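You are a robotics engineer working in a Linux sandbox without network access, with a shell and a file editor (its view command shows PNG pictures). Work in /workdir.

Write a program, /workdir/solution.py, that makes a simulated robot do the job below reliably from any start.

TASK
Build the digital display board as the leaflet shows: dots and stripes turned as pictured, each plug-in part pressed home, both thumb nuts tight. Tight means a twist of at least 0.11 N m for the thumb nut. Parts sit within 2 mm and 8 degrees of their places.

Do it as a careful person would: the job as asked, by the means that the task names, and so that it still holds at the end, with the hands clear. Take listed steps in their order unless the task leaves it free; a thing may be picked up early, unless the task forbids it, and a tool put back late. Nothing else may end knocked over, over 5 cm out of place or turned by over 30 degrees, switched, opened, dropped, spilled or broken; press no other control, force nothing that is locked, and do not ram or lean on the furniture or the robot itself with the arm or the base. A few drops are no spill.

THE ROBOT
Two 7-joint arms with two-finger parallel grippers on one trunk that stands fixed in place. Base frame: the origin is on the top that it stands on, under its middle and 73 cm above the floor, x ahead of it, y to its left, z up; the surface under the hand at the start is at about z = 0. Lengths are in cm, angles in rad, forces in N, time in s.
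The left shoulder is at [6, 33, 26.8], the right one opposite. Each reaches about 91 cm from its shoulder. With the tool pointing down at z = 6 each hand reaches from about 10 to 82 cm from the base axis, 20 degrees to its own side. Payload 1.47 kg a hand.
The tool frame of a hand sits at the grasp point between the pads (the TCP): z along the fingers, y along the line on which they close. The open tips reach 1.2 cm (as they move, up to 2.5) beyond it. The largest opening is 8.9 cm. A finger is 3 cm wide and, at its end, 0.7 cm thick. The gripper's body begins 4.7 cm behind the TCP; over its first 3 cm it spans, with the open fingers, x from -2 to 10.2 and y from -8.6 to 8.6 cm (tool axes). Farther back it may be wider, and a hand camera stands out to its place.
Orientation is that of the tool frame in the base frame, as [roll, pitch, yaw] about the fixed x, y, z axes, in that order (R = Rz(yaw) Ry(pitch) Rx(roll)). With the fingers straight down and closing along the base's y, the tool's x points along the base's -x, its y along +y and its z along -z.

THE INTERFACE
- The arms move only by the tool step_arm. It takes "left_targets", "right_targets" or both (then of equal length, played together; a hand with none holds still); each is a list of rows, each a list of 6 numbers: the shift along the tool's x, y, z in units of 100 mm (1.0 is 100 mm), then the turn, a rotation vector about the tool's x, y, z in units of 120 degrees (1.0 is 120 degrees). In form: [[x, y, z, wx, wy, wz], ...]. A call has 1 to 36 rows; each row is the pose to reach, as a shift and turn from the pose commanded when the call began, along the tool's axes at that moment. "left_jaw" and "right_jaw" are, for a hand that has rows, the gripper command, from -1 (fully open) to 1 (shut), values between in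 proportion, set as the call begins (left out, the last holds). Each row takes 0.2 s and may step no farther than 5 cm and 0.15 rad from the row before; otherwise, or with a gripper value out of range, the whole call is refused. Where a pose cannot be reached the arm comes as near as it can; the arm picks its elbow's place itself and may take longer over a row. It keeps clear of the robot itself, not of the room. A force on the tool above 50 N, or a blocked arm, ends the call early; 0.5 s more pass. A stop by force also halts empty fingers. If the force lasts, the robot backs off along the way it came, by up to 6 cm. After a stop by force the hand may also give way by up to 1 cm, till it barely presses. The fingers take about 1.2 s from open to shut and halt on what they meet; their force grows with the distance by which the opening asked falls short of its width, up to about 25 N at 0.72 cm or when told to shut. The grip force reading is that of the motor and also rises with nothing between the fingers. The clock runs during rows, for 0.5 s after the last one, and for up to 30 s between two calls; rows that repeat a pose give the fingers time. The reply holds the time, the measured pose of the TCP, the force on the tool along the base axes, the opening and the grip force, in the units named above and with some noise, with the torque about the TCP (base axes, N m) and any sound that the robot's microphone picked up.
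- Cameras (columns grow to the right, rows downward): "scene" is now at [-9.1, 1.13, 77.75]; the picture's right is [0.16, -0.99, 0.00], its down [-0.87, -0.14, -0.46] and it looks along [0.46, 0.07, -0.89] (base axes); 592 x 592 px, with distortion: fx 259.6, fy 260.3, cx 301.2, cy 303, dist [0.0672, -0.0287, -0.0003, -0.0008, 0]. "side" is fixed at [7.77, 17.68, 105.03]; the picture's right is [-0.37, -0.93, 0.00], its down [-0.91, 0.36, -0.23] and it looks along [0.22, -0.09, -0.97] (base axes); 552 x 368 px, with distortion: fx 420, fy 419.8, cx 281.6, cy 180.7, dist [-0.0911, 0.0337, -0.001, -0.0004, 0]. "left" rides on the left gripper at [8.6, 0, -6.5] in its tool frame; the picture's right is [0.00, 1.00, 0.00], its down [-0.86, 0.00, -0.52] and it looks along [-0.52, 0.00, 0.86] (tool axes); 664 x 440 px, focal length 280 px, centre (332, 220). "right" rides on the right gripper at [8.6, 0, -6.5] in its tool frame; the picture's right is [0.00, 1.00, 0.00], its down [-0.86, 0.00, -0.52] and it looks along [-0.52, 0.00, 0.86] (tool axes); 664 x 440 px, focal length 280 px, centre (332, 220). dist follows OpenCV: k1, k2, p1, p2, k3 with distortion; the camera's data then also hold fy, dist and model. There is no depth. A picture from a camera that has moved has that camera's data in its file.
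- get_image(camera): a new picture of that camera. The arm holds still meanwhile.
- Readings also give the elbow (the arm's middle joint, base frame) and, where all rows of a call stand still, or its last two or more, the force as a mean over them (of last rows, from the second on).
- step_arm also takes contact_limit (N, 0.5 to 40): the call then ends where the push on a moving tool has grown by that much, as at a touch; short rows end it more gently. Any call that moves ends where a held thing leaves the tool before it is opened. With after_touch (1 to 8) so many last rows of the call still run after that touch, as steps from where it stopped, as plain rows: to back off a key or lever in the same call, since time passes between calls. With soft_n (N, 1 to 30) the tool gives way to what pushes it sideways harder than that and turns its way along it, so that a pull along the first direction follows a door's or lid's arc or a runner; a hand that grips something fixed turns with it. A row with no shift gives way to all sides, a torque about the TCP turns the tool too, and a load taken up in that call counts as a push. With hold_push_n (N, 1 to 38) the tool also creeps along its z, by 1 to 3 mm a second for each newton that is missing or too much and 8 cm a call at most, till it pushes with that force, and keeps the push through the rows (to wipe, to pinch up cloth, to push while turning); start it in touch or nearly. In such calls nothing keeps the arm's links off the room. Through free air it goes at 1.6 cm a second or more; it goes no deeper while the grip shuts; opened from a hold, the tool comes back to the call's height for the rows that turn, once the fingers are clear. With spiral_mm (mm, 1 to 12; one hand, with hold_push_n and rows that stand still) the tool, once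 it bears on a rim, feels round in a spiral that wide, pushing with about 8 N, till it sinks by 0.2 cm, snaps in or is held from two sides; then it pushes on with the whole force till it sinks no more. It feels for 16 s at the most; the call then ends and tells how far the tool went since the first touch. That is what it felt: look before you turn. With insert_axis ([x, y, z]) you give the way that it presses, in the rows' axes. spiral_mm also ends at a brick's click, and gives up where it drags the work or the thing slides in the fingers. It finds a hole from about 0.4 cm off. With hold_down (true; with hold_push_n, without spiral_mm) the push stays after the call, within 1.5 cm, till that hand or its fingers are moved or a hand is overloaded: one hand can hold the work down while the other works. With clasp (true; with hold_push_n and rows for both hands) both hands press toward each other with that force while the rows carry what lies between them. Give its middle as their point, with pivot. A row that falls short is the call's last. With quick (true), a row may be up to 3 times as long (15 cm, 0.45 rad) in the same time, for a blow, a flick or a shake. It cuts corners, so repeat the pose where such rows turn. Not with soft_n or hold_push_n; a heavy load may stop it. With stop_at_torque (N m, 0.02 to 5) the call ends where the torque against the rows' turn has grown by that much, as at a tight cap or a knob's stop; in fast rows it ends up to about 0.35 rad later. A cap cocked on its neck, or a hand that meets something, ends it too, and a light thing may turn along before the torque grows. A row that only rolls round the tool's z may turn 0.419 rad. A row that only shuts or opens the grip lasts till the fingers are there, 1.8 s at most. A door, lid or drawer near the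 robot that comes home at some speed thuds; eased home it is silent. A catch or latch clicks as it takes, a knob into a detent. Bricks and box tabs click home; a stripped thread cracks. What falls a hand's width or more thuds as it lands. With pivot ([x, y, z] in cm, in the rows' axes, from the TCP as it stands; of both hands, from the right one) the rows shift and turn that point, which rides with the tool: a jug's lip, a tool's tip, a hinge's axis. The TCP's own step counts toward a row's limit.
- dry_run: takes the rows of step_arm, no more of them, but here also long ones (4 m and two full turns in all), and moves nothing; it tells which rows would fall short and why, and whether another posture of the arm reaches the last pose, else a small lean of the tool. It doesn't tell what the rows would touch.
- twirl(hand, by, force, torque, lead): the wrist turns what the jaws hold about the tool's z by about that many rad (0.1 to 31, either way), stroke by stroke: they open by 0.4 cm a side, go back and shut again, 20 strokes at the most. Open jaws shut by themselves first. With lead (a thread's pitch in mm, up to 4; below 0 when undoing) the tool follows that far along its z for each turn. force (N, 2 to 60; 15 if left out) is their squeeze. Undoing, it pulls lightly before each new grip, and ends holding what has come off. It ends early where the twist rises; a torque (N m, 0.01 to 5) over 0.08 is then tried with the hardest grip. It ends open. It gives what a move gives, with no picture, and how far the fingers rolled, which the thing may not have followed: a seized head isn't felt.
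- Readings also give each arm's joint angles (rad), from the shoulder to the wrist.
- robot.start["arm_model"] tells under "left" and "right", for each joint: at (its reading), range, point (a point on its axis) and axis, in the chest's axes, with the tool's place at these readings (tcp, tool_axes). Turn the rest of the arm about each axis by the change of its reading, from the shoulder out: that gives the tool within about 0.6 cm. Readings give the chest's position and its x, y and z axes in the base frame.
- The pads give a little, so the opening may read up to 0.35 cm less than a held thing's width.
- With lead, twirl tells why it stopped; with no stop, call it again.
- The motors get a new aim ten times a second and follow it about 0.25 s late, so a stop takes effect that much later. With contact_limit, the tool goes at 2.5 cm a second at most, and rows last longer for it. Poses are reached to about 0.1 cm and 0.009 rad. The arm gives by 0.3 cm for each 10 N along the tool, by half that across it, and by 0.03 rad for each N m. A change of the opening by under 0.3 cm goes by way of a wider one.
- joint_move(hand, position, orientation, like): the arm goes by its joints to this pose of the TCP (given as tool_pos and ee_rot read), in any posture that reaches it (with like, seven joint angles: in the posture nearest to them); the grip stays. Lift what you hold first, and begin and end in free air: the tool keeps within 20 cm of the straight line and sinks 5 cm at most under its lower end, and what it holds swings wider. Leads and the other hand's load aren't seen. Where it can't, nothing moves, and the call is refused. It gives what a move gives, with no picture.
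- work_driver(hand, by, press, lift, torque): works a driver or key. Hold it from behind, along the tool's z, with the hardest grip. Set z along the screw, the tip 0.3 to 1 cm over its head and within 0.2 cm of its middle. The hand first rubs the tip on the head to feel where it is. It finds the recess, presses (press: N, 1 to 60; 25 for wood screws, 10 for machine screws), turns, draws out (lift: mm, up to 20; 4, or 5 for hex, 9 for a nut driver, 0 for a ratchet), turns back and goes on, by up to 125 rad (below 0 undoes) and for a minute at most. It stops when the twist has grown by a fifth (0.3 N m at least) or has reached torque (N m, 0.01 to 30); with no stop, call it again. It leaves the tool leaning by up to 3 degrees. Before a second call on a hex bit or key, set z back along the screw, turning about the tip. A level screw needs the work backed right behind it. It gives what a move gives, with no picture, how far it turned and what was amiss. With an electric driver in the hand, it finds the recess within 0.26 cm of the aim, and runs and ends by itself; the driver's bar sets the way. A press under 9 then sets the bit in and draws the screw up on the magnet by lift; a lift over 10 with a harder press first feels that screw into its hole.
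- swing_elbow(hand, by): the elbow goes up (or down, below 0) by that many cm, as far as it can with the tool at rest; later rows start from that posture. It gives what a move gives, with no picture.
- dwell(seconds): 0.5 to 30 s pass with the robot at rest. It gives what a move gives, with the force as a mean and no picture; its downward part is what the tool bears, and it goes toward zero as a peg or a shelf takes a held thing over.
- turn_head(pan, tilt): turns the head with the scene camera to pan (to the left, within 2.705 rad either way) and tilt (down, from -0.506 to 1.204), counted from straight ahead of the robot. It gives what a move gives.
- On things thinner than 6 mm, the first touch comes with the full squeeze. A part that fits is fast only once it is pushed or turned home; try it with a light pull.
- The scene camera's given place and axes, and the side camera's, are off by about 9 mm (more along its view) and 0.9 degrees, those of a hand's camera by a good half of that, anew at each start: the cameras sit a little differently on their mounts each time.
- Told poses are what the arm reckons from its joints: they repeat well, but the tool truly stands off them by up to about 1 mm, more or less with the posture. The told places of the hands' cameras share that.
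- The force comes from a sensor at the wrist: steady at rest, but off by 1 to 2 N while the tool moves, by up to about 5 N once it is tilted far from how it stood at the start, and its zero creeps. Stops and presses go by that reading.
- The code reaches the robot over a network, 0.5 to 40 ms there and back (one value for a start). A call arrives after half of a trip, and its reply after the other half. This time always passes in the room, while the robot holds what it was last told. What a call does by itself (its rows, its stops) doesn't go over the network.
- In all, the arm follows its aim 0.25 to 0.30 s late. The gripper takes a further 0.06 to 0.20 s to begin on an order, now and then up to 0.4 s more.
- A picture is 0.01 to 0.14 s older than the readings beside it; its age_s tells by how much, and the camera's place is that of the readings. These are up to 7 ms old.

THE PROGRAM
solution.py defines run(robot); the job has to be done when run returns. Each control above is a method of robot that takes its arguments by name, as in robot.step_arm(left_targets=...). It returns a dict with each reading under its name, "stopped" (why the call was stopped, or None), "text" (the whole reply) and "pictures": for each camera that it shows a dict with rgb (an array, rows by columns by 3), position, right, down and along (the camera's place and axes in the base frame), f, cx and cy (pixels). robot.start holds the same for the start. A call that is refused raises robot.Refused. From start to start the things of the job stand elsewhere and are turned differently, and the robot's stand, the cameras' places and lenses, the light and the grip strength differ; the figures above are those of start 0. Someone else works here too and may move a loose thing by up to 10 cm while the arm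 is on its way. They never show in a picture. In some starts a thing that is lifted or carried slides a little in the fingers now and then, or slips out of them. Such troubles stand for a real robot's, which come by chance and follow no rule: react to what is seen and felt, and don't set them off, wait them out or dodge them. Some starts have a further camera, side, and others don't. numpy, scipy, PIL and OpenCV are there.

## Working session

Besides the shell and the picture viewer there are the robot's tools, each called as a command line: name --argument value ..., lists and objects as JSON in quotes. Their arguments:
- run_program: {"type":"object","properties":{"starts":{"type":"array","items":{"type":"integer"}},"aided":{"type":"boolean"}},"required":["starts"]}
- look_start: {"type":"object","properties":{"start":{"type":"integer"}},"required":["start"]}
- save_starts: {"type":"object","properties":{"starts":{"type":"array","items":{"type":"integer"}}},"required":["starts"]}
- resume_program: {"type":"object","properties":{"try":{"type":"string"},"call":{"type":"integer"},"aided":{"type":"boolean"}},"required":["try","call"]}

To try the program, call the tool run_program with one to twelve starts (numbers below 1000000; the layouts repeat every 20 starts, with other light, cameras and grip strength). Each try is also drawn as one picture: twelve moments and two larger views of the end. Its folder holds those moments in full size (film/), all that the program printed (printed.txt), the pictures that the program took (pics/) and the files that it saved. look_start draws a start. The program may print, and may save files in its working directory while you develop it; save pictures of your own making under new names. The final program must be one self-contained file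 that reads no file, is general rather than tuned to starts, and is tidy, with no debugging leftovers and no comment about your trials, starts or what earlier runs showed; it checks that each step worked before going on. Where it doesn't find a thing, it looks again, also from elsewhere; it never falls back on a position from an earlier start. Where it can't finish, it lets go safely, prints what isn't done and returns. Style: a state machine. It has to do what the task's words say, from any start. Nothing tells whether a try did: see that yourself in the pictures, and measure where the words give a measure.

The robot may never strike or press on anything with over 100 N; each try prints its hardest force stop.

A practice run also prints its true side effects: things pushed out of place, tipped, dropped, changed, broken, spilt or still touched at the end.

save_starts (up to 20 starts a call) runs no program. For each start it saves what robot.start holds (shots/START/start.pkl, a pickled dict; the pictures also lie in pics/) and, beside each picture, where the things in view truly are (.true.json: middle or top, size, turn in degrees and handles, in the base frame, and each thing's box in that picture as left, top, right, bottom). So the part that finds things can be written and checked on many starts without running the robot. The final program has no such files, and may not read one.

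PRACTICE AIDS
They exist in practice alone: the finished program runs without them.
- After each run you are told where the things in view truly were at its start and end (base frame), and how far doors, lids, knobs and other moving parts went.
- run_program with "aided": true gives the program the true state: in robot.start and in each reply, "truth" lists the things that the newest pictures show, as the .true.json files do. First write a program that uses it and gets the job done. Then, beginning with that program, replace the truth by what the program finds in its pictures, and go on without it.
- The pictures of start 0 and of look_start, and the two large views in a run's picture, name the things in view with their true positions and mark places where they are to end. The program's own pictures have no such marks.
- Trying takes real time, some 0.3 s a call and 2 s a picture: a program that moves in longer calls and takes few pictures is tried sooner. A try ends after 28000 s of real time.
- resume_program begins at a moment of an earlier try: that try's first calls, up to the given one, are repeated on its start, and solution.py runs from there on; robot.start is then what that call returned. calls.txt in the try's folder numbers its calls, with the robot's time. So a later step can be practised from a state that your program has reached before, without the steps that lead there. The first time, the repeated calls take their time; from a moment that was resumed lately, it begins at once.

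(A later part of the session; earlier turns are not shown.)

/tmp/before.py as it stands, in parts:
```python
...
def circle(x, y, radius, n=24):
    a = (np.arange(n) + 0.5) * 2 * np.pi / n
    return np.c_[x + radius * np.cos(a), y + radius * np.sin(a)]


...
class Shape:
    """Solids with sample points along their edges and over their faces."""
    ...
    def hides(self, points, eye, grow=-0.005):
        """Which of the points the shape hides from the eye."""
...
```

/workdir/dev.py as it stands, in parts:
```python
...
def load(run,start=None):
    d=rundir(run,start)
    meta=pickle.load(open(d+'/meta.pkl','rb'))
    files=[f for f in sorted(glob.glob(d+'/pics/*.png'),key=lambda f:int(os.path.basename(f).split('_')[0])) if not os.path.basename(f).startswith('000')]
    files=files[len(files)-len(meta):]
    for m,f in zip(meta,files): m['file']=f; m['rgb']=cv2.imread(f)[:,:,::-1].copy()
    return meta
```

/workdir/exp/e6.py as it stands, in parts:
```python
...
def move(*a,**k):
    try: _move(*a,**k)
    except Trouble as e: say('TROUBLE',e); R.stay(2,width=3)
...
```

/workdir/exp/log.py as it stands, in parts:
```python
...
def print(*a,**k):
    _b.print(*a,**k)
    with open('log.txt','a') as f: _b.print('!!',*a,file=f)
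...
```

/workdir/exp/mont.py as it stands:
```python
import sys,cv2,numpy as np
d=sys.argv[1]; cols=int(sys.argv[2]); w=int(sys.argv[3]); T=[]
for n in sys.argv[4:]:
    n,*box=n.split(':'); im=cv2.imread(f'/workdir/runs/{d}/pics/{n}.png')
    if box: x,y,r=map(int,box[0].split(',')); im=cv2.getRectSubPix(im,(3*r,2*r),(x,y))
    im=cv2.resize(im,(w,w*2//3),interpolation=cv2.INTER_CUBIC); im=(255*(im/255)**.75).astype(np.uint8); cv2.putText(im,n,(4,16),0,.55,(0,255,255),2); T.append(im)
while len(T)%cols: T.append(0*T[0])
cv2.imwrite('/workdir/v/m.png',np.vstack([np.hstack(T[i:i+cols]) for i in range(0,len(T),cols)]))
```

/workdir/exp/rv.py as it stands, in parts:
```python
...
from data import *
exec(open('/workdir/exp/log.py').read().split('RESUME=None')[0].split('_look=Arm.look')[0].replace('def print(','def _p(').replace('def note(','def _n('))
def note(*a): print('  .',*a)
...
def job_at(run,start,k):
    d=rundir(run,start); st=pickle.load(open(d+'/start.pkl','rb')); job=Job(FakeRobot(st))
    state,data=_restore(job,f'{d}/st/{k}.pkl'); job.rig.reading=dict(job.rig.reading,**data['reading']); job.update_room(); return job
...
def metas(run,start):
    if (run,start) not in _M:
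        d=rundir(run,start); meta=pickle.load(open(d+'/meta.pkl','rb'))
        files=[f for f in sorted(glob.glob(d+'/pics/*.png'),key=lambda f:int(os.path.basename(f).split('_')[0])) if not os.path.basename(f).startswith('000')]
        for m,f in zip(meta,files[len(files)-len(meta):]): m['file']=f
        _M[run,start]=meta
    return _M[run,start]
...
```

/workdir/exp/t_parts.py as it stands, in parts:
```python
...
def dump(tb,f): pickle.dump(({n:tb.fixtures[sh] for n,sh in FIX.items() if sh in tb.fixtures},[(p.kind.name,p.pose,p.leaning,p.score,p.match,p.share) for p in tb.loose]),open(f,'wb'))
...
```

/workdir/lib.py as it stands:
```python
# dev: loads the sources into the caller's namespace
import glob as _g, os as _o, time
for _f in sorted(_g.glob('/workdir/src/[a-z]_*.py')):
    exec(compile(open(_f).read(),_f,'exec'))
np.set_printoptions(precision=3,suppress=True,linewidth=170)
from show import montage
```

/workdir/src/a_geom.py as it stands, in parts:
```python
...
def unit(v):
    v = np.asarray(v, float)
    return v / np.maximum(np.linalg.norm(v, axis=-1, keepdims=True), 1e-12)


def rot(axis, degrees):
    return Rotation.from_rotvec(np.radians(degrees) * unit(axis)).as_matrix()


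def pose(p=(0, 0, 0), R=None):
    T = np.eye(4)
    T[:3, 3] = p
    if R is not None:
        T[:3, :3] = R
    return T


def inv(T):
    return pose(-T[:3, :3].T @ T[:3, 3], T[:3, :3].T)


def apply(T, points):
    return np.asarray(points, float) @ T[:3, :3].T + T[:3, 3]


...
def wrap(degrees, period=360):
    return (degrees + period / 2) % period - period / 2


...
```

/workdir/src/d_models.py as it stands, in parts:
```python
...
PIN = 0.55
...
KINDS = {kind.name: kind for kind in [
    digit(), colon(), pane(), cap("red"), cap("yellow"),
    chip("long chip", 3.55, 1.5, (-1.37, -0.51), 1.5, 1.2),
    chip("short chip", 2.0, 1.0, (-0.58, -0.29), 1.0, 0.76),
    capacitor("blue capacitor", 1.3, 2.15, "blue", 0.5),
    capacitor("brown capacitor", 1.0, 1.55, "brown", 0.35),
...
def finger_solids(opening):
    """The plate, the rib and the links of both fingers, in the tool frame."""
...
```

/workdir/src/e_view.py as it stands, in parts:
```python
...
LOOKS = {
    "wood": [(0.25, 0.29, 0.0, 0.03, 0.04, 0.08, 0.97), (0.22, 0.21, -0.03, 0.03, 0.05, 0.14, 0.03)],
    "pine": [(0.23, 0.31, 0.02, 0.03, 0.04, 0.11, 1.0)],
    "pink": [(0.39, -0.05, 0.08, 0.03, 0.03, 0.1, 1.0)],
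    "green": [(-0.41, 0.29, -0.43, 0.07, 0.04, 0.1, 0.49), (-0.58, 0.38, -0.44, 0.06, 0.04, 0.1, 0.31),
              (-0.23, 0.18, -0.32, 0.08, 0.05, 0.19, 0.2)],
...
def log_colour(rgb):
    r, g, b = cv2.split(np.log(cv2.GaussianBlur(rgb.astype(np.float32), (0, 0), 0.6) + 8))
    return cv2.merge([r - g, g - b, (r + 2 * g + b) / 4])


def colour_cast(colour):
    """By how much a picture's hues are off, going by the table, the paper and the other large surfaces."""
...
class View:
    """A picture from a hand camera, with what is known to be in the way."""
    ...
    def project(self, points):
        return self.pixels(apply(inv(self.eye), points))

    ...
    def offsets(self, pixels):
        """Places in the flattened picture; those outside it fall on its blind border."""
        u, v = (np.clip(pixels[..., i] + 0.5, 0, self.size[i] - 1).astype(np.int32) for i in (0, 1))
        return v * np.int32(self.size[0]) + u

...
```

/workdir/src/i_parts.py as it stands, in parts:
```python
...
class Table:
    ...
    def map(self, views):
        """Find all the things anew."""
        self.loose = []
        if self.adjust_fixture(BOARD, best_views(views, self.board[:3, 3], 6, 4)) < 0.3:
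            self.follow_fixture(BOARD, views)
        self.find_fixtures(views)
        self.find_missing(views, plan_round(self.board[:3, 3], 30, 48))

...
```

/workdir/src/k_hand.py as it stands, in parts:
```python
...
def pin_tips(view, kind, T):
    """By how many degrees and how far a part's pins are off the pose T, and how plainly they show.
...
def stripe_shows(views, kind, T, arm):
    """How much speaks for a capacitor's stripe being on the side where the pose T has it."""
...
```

View /workdir/v/m.png

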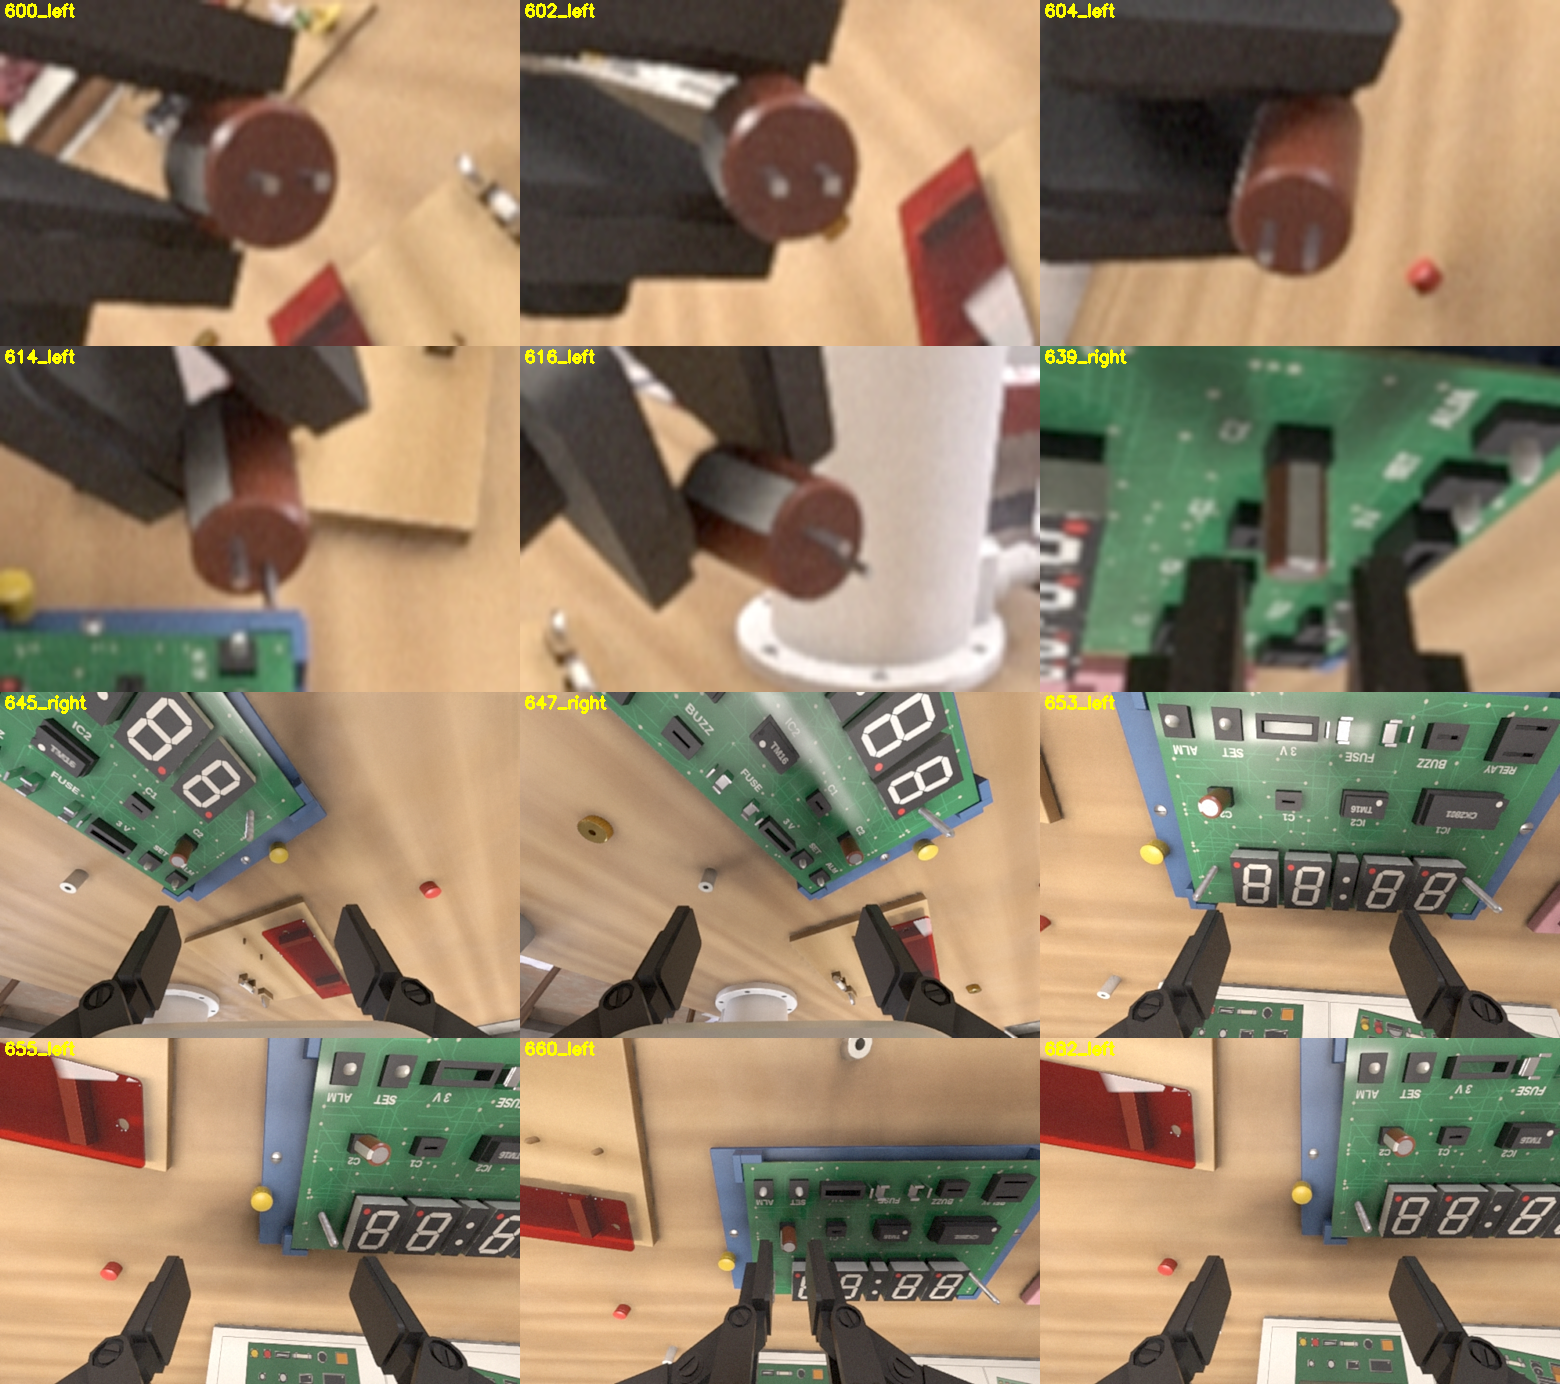

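```bash
cd /workdir; python3 exp/mont.py 050_start719 3 480 684_left 688_left 711_left 713_left 717_left 737_right; cp v/m.png v/m2.png; ls runs/050_start723/pics | grep png | sort -n | tail -75 | tr '\n' ' ' | sed 's/.png//g'; grep -n dwell runs/050_start723/calls.txt | tr '\n' ' '
```

```text
516_left 527_right 534_right 536_right 538_right 540_right 542_right 546_right 558_left 560_left 562_left 572_left 574_left 590_right 596_right 598_right 600_right 605_right 607_right 611_right 623_right 625_right 627_right 629_right 633_right 640_right 642_right 654_left 671_right 673_right 684_left 699_right 701_right 709_right 733_right 735_right 746_right 762_right 764_right 766_right 768_right 771_right 773_right 775_right 777_right 779_right 781_right 791_left 793_left 795_left 799_left 801_left 805_left 811_right 813_right 815_right 817_right 820_right 822_right 824_right 833_right 838_right 840_right 846_left 848_left 850_left 852_left 854_left 858_left 865_right 867_right 869_right 871_right 888_right 903_right 124:124 225.9 s dwell 245:245 432.0 s dwell 247:247 435.2 s dwell 289:289 503.6 s dwell 566:566 974.8 s dwell 568:568 978.3 s dwell 582:582 1006.4 s dwell 602:602 1047.8 s dwell 631:631 1105.6 s dwell 694:694 1219.2 s dwell 712:712 1253.2 s dwell 760:760 1313.2 s dwell 844:844 1437.9 s dwell 
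```

View /workdir/v/m2.png

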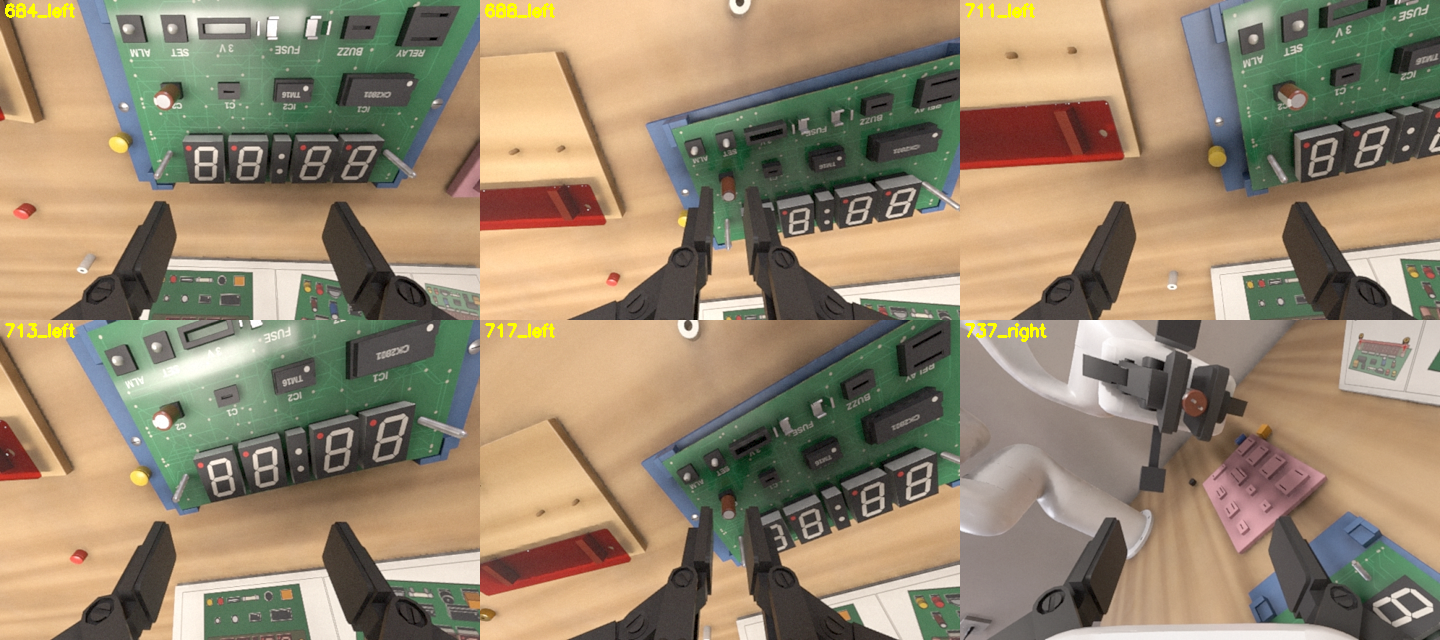

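```bash
cd /workdir; python3 exp/mont.py 050_start723 4 400 590_right 596_right 598_right 600_right 605_right 607_right 611_right 623_right 625_right 627_right 629_right 633_right 640_right 642_right 654_left 671_right 673_right 684_left 699_right 701_right 709_right 733_right 735_right 746_right; sed -n '560,570p;690,716p' runs/050_start723/calls.txt | tr '\n' ';'
```

```text
560 965.3 s step_arm;561 966.7 s step_arm;562 968.5 s step_arm;563 969.9 s step_arm;564 971.4 s joint_move;565 972.8 s joint_move;566 974.8 s dwell;567 976.2 s step_arm;568 978.3 s dwell;569 979.9 s step_arm;570 980.0 s get_image;690 1208.5 s step_arm;691 1209.8 s step_arm;692 1211.8 s step_arm;693 1217.1 s step_arm;694 1219.2 s dwell;695 1222.5 s step_arm;696 1230.3 s step_arm;697 1234.9 s step_arm;698 1235.7 s step_arm;699 1237.5 s step_arm;700 1239.1 s step_arm;701 1240.2 s step_arm;702 1241.6 s step_arm;703 1242.7 s step_arm;704 1244.7 s step_arm;705 1244.8 s get_image;706 1246.2 s step_arm;707 1246.2 s get_image;708 1249.5 s step_arm;709 1249.5 s get_image;710 1251.0 s step_arm;711 1251.0 s get_image;712 1253.2 s dwell;713 1255.1 s step_arm;714 1255.2 s get_image;715 1257.1 s step_arm;716 1257.1 s get_image;
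```

View /workdir/v/m.png

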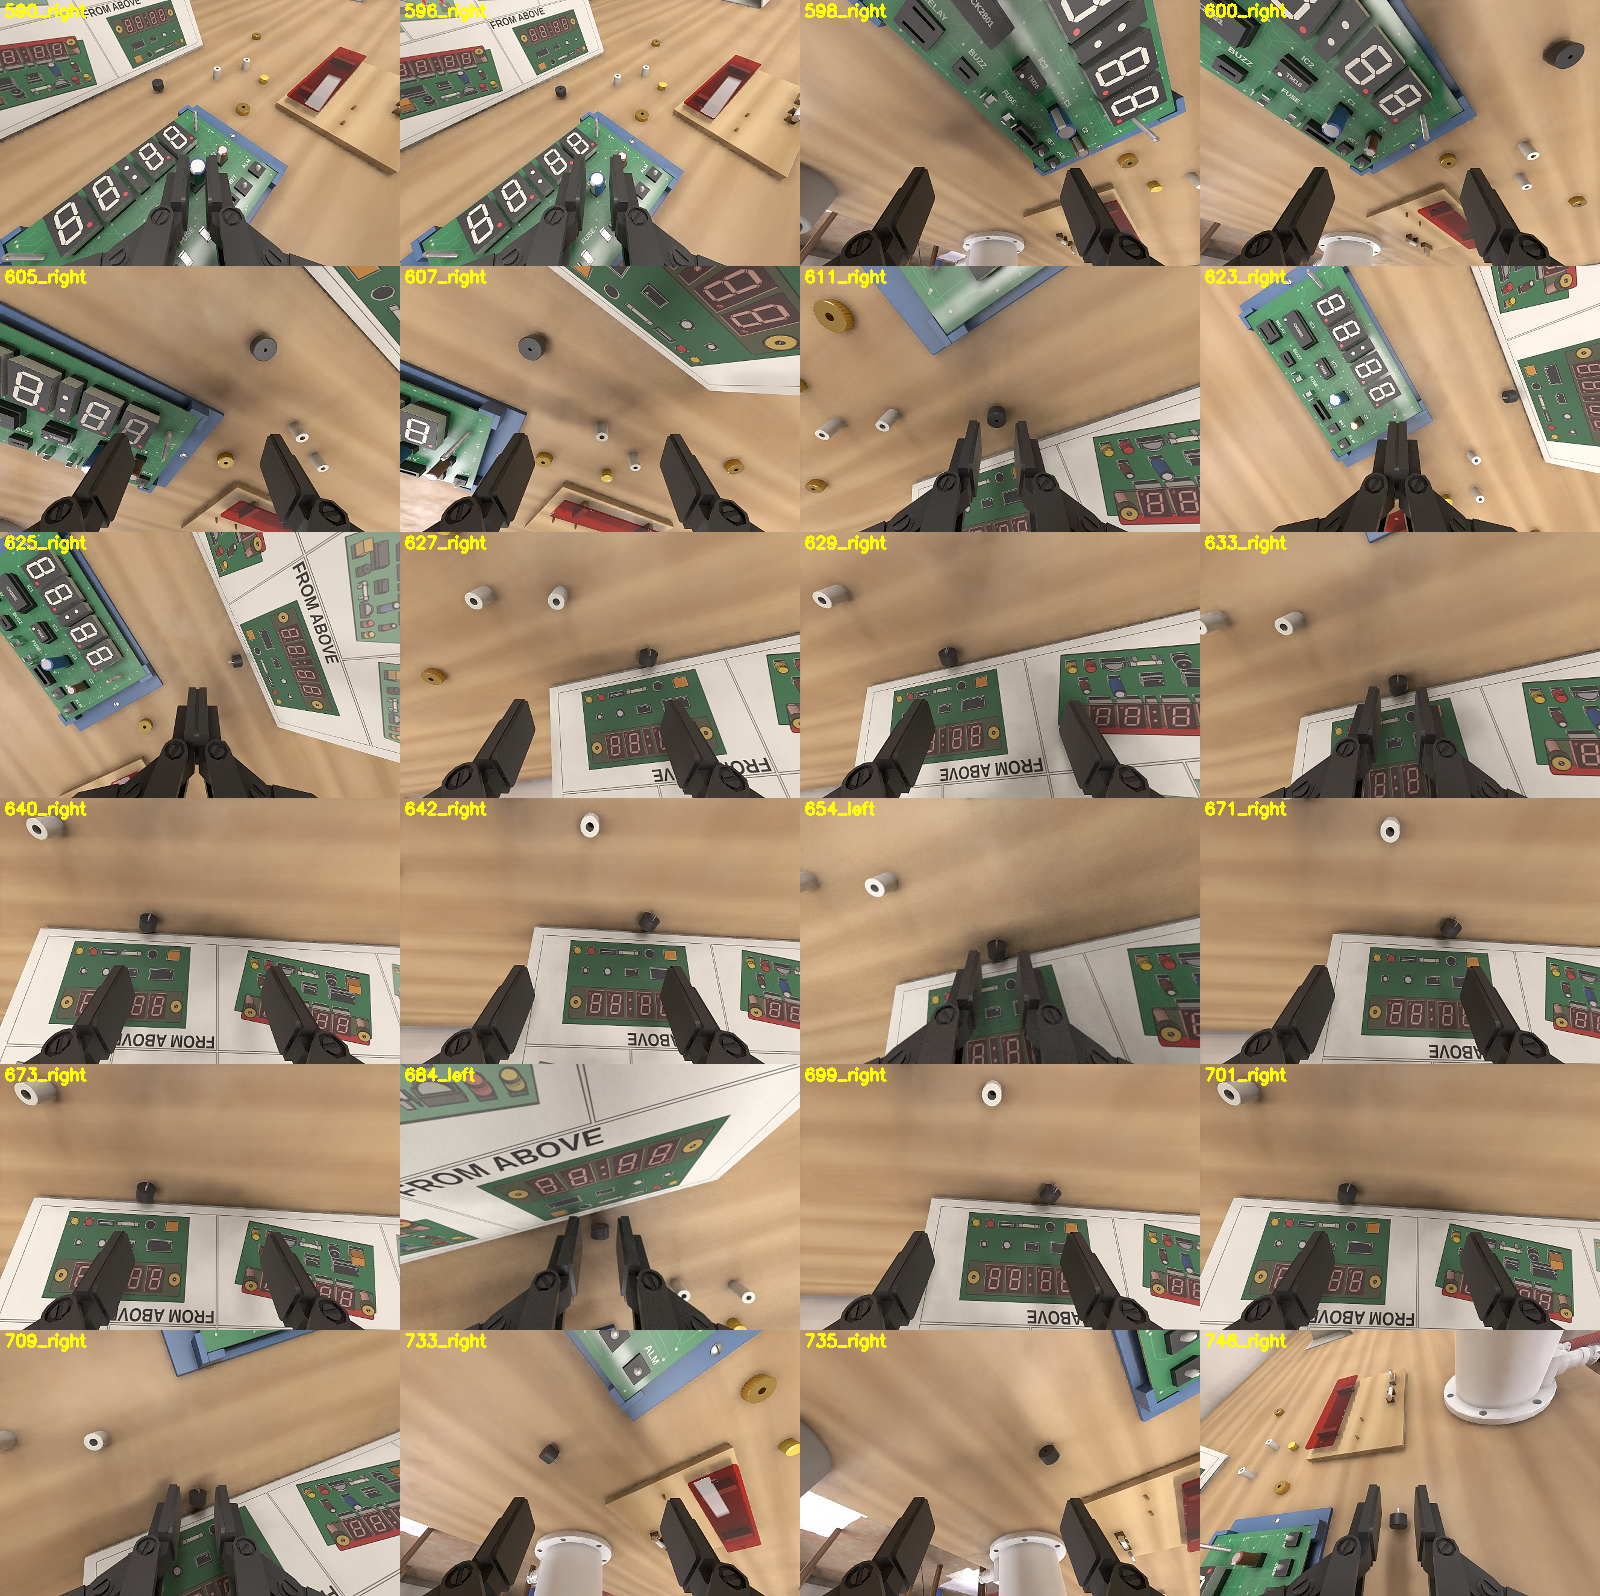

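```bash
cd /workdir; cat > exp/t_stripe2.py <<'E'
import sys; sys.path.insert(0,'/workdir/exp')
from rv import *
import re,lib,types
lib.note=lambda *a:None
half=int(sys.argv[1]); out=[]
cases=[]
for f in sorted(glob.glob('/workdir/runs/0[34]*_start*/log.txt'))[::-1]:
    run,start=map(int,re.search(r'runs/(\d+)_start(\d+)',f).groups()); txt=open(f).read()
    for m in re.finditer(r'\[(\d+)\] call \d+ SHOW (\w+ capacitor)',txt):
        rest=txt[m.end():]; nxt=re.search(r'\n\[\d+\] call \d+ (\w+)',rest)
        if not nxt or '. stripe' not in rest[:nxt.start()]: continue
        al=re.search(r'\. align (-?[\d.]+)|\] call \d+ (PICK)',rest)
        cases.append((run,start,int(m[1]),m[2],float(al[1]) if al and al[1] else None))
print(len(cases))
for run,start,k,name,align in cases[:230][half::2]:
    try:
        job=job_at(run,start,k); arm=job.move.arm; ms=metas(run,start); idx=[i for i,m in enumerate(ms) if m['state']==k]
        views=[]
        for i in idx:
            m=dict(ms[i]); v=View.__new__(View); v.rgb=cv2.imread(m['file'])[:,:,::-1].copy(); v.smooth=cv2.GaussianBlur(v.rgb,(0,0),0.7); v.camera=job.rig.arms[m['cam']].camera; v.tool=m['T'][m['cam']]; v.size=np.array(v.rgb.shape[1::-1]); views.append(v)
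        P,w=ms[idx[0]]['T'][arm.name],ms[idx[0]]['w'][arm.name]; kind=KINDS[name]; T=P@inv(job.move.hold)
        turns,shifts,plain=zip(*[pin_tips(v,kind,T) for v in views[:2]]); apart=wrap(turns[1]-turns[0],180)
        turn=turns[np.argmax(plain)] if abs(apart)>10 else turns[0]+apart/2
        T=T@pose(shifts[np.argmax(plain)],rot(Z,turn))
        small=[]
        for v in views:
            c=v.project(T[:3,3]); x0,y0=np.clip(c-90,0,v.size-181).astype(int)
            small.append(dict(rgb=v.rgb[y0:y0+180,x0:x0+180].copy(),eye=v.eye,focal=v.camera.focal,centre=v.camera.centre-[x0,y0],cast=np.median(v.camera.casts,axis=0)))
        out.append(dict(id=(run,start,k),name=name,align=align,T=T,P=P,w=w,views=small))
    except Exception as e: print('skip',run,start,k,repr(e)[:80])
pickle.dump(out,open(f'/tmp/stripe{half}.pkl','wb')); print(len(out))
E
cat py; (timeout 200 ./py exp/t_stripe2.py 0 | tail -4) & (timeout 200 ./py exp/t_stripe2.py 1 | tail -4); wait
```

```text
#!/bin/bash
cd /workdir; PYTHONPATH=/workdir:/workdir/exp:$PYTHONPATH exec python3 "$@"
162
81
162
81
```

```bash
cd /workdir; cat > exp/t_stripe3.py <<'E'
import sys; sys.path.insert(0,'/workdir/exp')
from rv import *
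import types
C=pickle.load(open('/tmp/stripe0.pkl','rb'))+pickle.load(open('/tmp/stripe1.pkl','rb'))
class V(View):
    def __init__(s,d):
        s.rgb=d['rgb']; s.smooth=cv2.GaussianBlur(s.rgb,(0,0),0.7); s.size=np.array([180,180]); s._e=d['eye']; s.camera=types.SimpleNamespace(focal=d['focal'],centre=d['centre'],casts=[d['cast']])
    eye=property(lambda s:s._e)
def new(views,kind,T,arm):
    line = np.array([[-kind.half[0], y, z] for y in (-0.06, 0.06) for z in np.linspace(PIN + 0.15, PIN + 0.8 * kind.size[2], 8)])
    line = apply(T, line)
    fingers, total = Shape(finger_solids(arm.opening)), 0.0
    sleeve, stripe = (np.array(LOOKS[paint][0][:2]) for paint in (kind.solids[0].paints[0], "stripe"))
    for view in views:
        hues = log_colour(view.rgb).reshape(-1, 3)[view.offsets(view.project(line)), :2] - np.median(view.camera.casts, axis=0)
        tinted = (hues - stripe) @ (sleeve - stripe) / np.sum((sleeve - stripe) ** 2)
        facing = np.maximum(0, unit(view.eye[:3, 3] - line) @ -T[:3, 0] - 0.2)
        hidden = fingers.hides(apply(inv(arm.pose), line), apply(inv(arm.pose), view.eye[:3, 3]), 0.08)
        total += np.sum(facing * ~hidden * np.clip(0.5 - tinted, -0.5, 0.5))
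        D.append(((facing*~hidden),tinted))
    return total
R=[]; S={}
for c in C:
    vs=[V(d) for d in c['views']]; kind=KINDS[c['name']]; arm=types.SimpleNamespace(pose=c['P'],opening=c['w'])
    o=[stripe_shows(vs,kind,c['T']@pose(R=rot(Z,s)),arm) for s in (0,180)]; n=[]; DD=[]
    for s in (0,180): D=[]; n.append(new(vs,kind,c['T']@pose(R=rot(Z,s)),arm)); DD.append(D)
    R.append((o[0]-o[1],n[0]-n[1],c))
    side=int(n[1]>n[0])
    for j in (0,1):
        for w,t in DD[j]:
            if w.sum()>2: S.setdefault((c['name'],j==side),[]).append(np.average(t,weights=w))
for k,v in S.items(): print(k,len(v),np.quantile(v,[0,.02,.1,.5,.9,.98,1]).round(2))
print('flips old',sum(o<-.5 for o,n,c in R),'new',sum(n<-.5 for o,n,c in R))
odd=[r for r in R if min(r[0]*np.sign(r[1]),abs(r[1]))<1.2 or r[1]<0]
odd.sort(key=lambda r:abs(r[1]))
for o,n,c in odd: print(c['id'],c['name'][:5],c['align'],round(o,1),round(n,1))
rows=[]
for o,n,c in odd[:10]:
    ims=[]
    for d in c['views']:
        v=V(d); p=v.project(apply(c['T'],[0,0,PIN+.5])); im=cv2.getRectSubPix(d['rgb'],(70,70),tuple(map(float,p))); im=cv2.resize(im,(150,150),interpolation=cv2.INTER_CUBIC); im=(255*(im/255)**.7).astype(np.uint8)[:,:,::-1].copy()
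        q=(v.project(apply(c['T'],[-KINDS[c['name']].half[0],0,PIN]))-p)*150/70+75; cv2.circle(im,tuple(map(int,q)),2,(0,255,0),-1); ims.append(im)
    while len(ims)<5: ims.append(0*ims[0])
    r=np.hstack(ims); cv2.putText(r,f"{c['id']} {o:.1f} {n:.1f}",(2,12),0,.45,(0,255,255),1); rows.append(r)
while len(rows)%2: rows.append(0*rows[0])
cv2.imwrite('v/m.png',np.vstack([np.hstack(rows[i:i+2]) for i in range(0,len(rows),2)]))
for n,(x,y),(a,b) in (('600_left',(298,111),(325,110)),('614_left',(341,88),(360,85)),('616_left',(323,100),(320,110))):
    im=cv2.imread(f'runs/050_start719/pics/{n}.png')[:,:,::-1]; L=log_colour(im.copy()); cast=colour_cast(L); sl,st=np.array(LOOKS['brown'][0][:2]),np.array(LOOKS['stripe'][0][:2])
    print(n,[(im[v,u].tolist(),round(float((L[v,u,:2]-cast-st)@(sl-st)/np.sum((sl-st)**2)),2)) for u,v in ((x,y),(a,b))])
E
./py exp/t_stripe3.py
```

```text
('brown capacitor', True) 43 [-0.06 -0.04 -0.03  0.01  0.06  0.13  0.17]
('brown capacitor', False) 49 [0.58 0.59 0.78 1.16 1.36 1.41 1.41]
('blue capacitor', False) 27 [0.82 0.86 0.91 1.08 1.35 1.36 1.36]
('blue capacitor', True) 48 [-0.16 -0.15 -0.12 -0.03  0.02  0.03  0.03]
flips old 4 new 3
(32, 91, 94) blue  -2.4 0.4 0.5
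(49, 611, 86) blue  -0.6 0.2 0.6
(48, 507, 57) blue  -0.2 0.9 0.6
(49, 611, 77) brown 0.1 0.2 0.6
(32, 89, 72) brown -1.8 -0.4 0.6
(47, 507, 173) brown -0.8 2.4 0.7
(32, 83, 75) blue  -1.4 0.1 0.8
(38, 316, 90) brown None -0.7 -0.8
(32, 83, 67) blue  None 0.1 0.8
(38, 316, 98) brown None -0.6 -0.8
(48, 505, 46) blue  -0.1 0.8 0.8
(47, 505, 114) blue  -1.3 0.8 0.8
(49, 607, 148) blue  None 0.8 0.8
(32, 91, 81) brown -9.6 0.4 0.9
(42, 411, 76) brown 0.5 0.4 0.9
(48, 512, 22) brown 0.3 0.2 0.9
(47, 509, 98) brown -2.7 1.0 1.0
(48, 514, 48) blue  -2.2 0.8 1.0
(49, 601, 110) brown None 1.0 1.0
(38, 319, 76) brown -0.7 0.0 1.1
(47, 514, 133) blue  4.3 1.4 1.1
(48, 502, 61) blue  -0.1 0.6 1.1
(42, 413, 79) blue  None 0.4 1.1
(48, 505, 22) brown None 1.0 1.2
(48, 501, 69) blue  -0.1 -1.3 -1.2
(38, 302, 178) blue  -2.8 0.6 1.2
(49, 608, 94) blue  0.4 1.0 1.2
(49, 605, 74) blue  -0.3 1.1 1.3
(42, 402, 107) brown -3.3 1.2 1.3
(42, 411, 85) blue  -0.4 0.2 1.3
(38, 317, 180) blue  0.1 0.7 1.3
(38, 303, 85) blue  -0.0 0.1 1.3
(38, 316, 106) brown -0.1 1.1 1.3
(32, 92, 91) brown -0.9 0.6 1.4
(42, 408, 85) blue  6.1 1.1 1.4
(48, 513, 31) blue  -4.3 0.2 1.4
(38, 303, 77) blue  None 0.3 1.4
(32, 140, 73) blue  0.1 0.8 1.5
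(49, 603, 73) blue  None 0.4 1.5
(42, 413, 93) blue  0.5 0.4 1.6
(49, 607, 133) brown -3.7 0.6 1.6
(47, 513, 106) blue  -3.1 0.7 1.6
(49, 609, 143) brown -3.6 0.9 1.6
(48, 500, 31) blue  -1.0 0.7 1.7
(42, 412, 76) brown 1.8 1.0 1.7
(47, 503, 73) blue  None -0.9 1.7
(49, 610, 67) blue  -2.1 0.9 1.7
(38, 310, 67) blue  -0.4 0.7 1.7
(42, 402, 122) blue  -1.2 0.9 1.7
(49, 602, 107) blue  -2.6 0.9 1.8
(49, 609, 158) blue  -2.2 0.8 1.8
(49, 603, 81) blue  -1.3 0.6 1.8
(42, 400, 80) blue  -1.4 1.1 1.8
(42, 412, 103) blue  -0.7 0.6 1.9
(49, 600, 73) blue  -0.8 1.0 1.9
(48, 514, 39) brown -0.4 0.2 2.0
(32, 96, 76) brown -0.9 0.7 2.1
(32, 98, 87) blue  -0.3 1.0 2.1
(48, 512, 31) blue  -1.0 0.3 2.1
(47, 517, 124) blue  -2.6 1.1 2.2
(48, 505, 37) brown -0.9 0.4 2.2
(42, 400, 71) brown -2.2 0.5 2.3
(32, 93, 86) blue  -1.3 0.3 2.4
(48, 503, 32) blue  -1.1 0.1 2.5
(38, 317, 165) brown -3.2 0.2 2.5
(48, 506, 64) blue  -2.2 -0.2 2.5
(49, 603, 64) brown -0.4 0.4 2.8
(49, 602, 98) brown -0.3 0.9 3.2
(32, 92, 114) blue  2.6 0.6 3.3
600_left [([76, 58, 38], 0.48), ([65, 59, 55], 0.05)]
614_left [([65, 59, 53], 0.09), ([78, 38, 26], 1.19)]
616_left [([56, 53, 48], 0.04), ([41, 16, 5], 1.54)]
```

View /workdir/v/m.png

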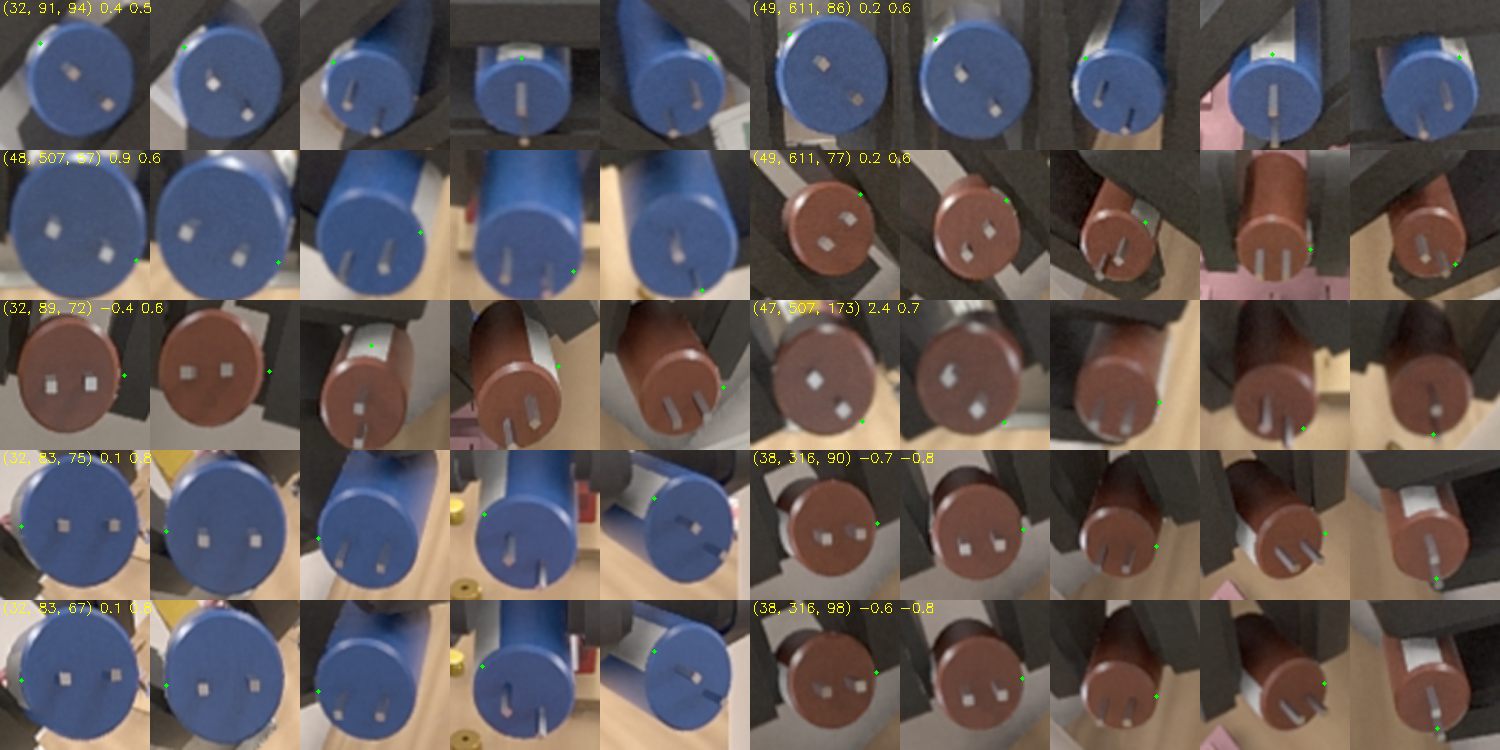

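```bash
cd /workdir && grep -n "def stripe_shows" -A 22 src/k_hand.py && grep -n "stripe_shows" src/*.py && grep -n "as_euler" src/*.py && cat ed.py
```

```text
158:def stripe_shows(views, kind, T, arm):
159-    """How much speaks for a capacitor's stripe being on the side where the pose T has it."""
160-    line = np.array([[-kind.half[0], y, z] for y in (-0.06, 0.06) for z in np.linspace(PIN + 0.15, PIN + 0.8 * kind.size[2], 8)])
161-    line, base = apply(T, line), apply(T, [[0, y, PIN] for y in (-0.3, -0.2, 0.2, 0.3)])
162-    fingers, total = Shape(finger_solids(arm.opening)), 0.0
163-    for view in views:
164-        pale = np.log(view.smooth.min(2).ravel() + 15.0)
165-        paler = pale[view.offsets(view.project(line))] - np.median(pale[view.offsets(view.project(base))])
166-        facing = np.maximum(0, unit(view.eye[:3, 3] - line) @ -T[:3, 0] - 0.2)
167-        hidden = fingers.hides(apply(inv(arm.pose), line), apply(inv(arm.pose), view.eye[:3, 3]), 0.08)
168-        total += np.sum(facing * ~hidden * np.clip(paler - 0.5, -0.5, 0.5))
169-    return total
170-
171-
172-def turn_in_hand(views, kind, T, arm):
173-    """By how many degrees a round part that the arm holds is turned from the pose T; None if its pins don't show."""
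174-    turns, shifts, plain = zip(*[pin_tips(view, kind, T) for view in views[:2]])
175-    note("pins", np.round(turns, 1), np.round(shifts, 2).tolist(), np.round(plain, 2))
176-    apart = wrap(turns[1] - turns[0], 180)
177-    if max(plain) < 0.09 or (abs(apart) > 10 and max(plain) < 1.5 * min(plain)):
178-        return None
179-    turn = turns[np.argmax(plain)] if abs(apart) > 10 else turns[0] + apart / 2
180-    if kind.striped:
src/k_hand.py:158:def stripe_shows(views, kind, T, arm):
src/k_hand.py:181:        here, opposite = (stripe_shows(views, kind, T @ pose(shifts[np.argmax(plain)], rot(Z, turn + side)), arm) for side in (0, 180))
src/g_arm.py:358:                              orientation=Rotation.from_matrix(T[:3, :3]).as_euler("xyz").tolist())
def edit(p,*pairs):
    p='/workdir/'+p; s=open(p).read()
    for a,b in pairs:
        assert s.count(a)>=1,(p,a)
        s=s.replace(a,b)
    open(p,'w').write(s)
def cut(p,a,b,new=''):
    """replace from a up to (not including) b"""
    p='/workdir/'+p; s=open(p).read(); i=s.index(a); j=s.index(b,i) if b else len(s)
    open(p,'w').write(s[:i]+new+s[j:])
```

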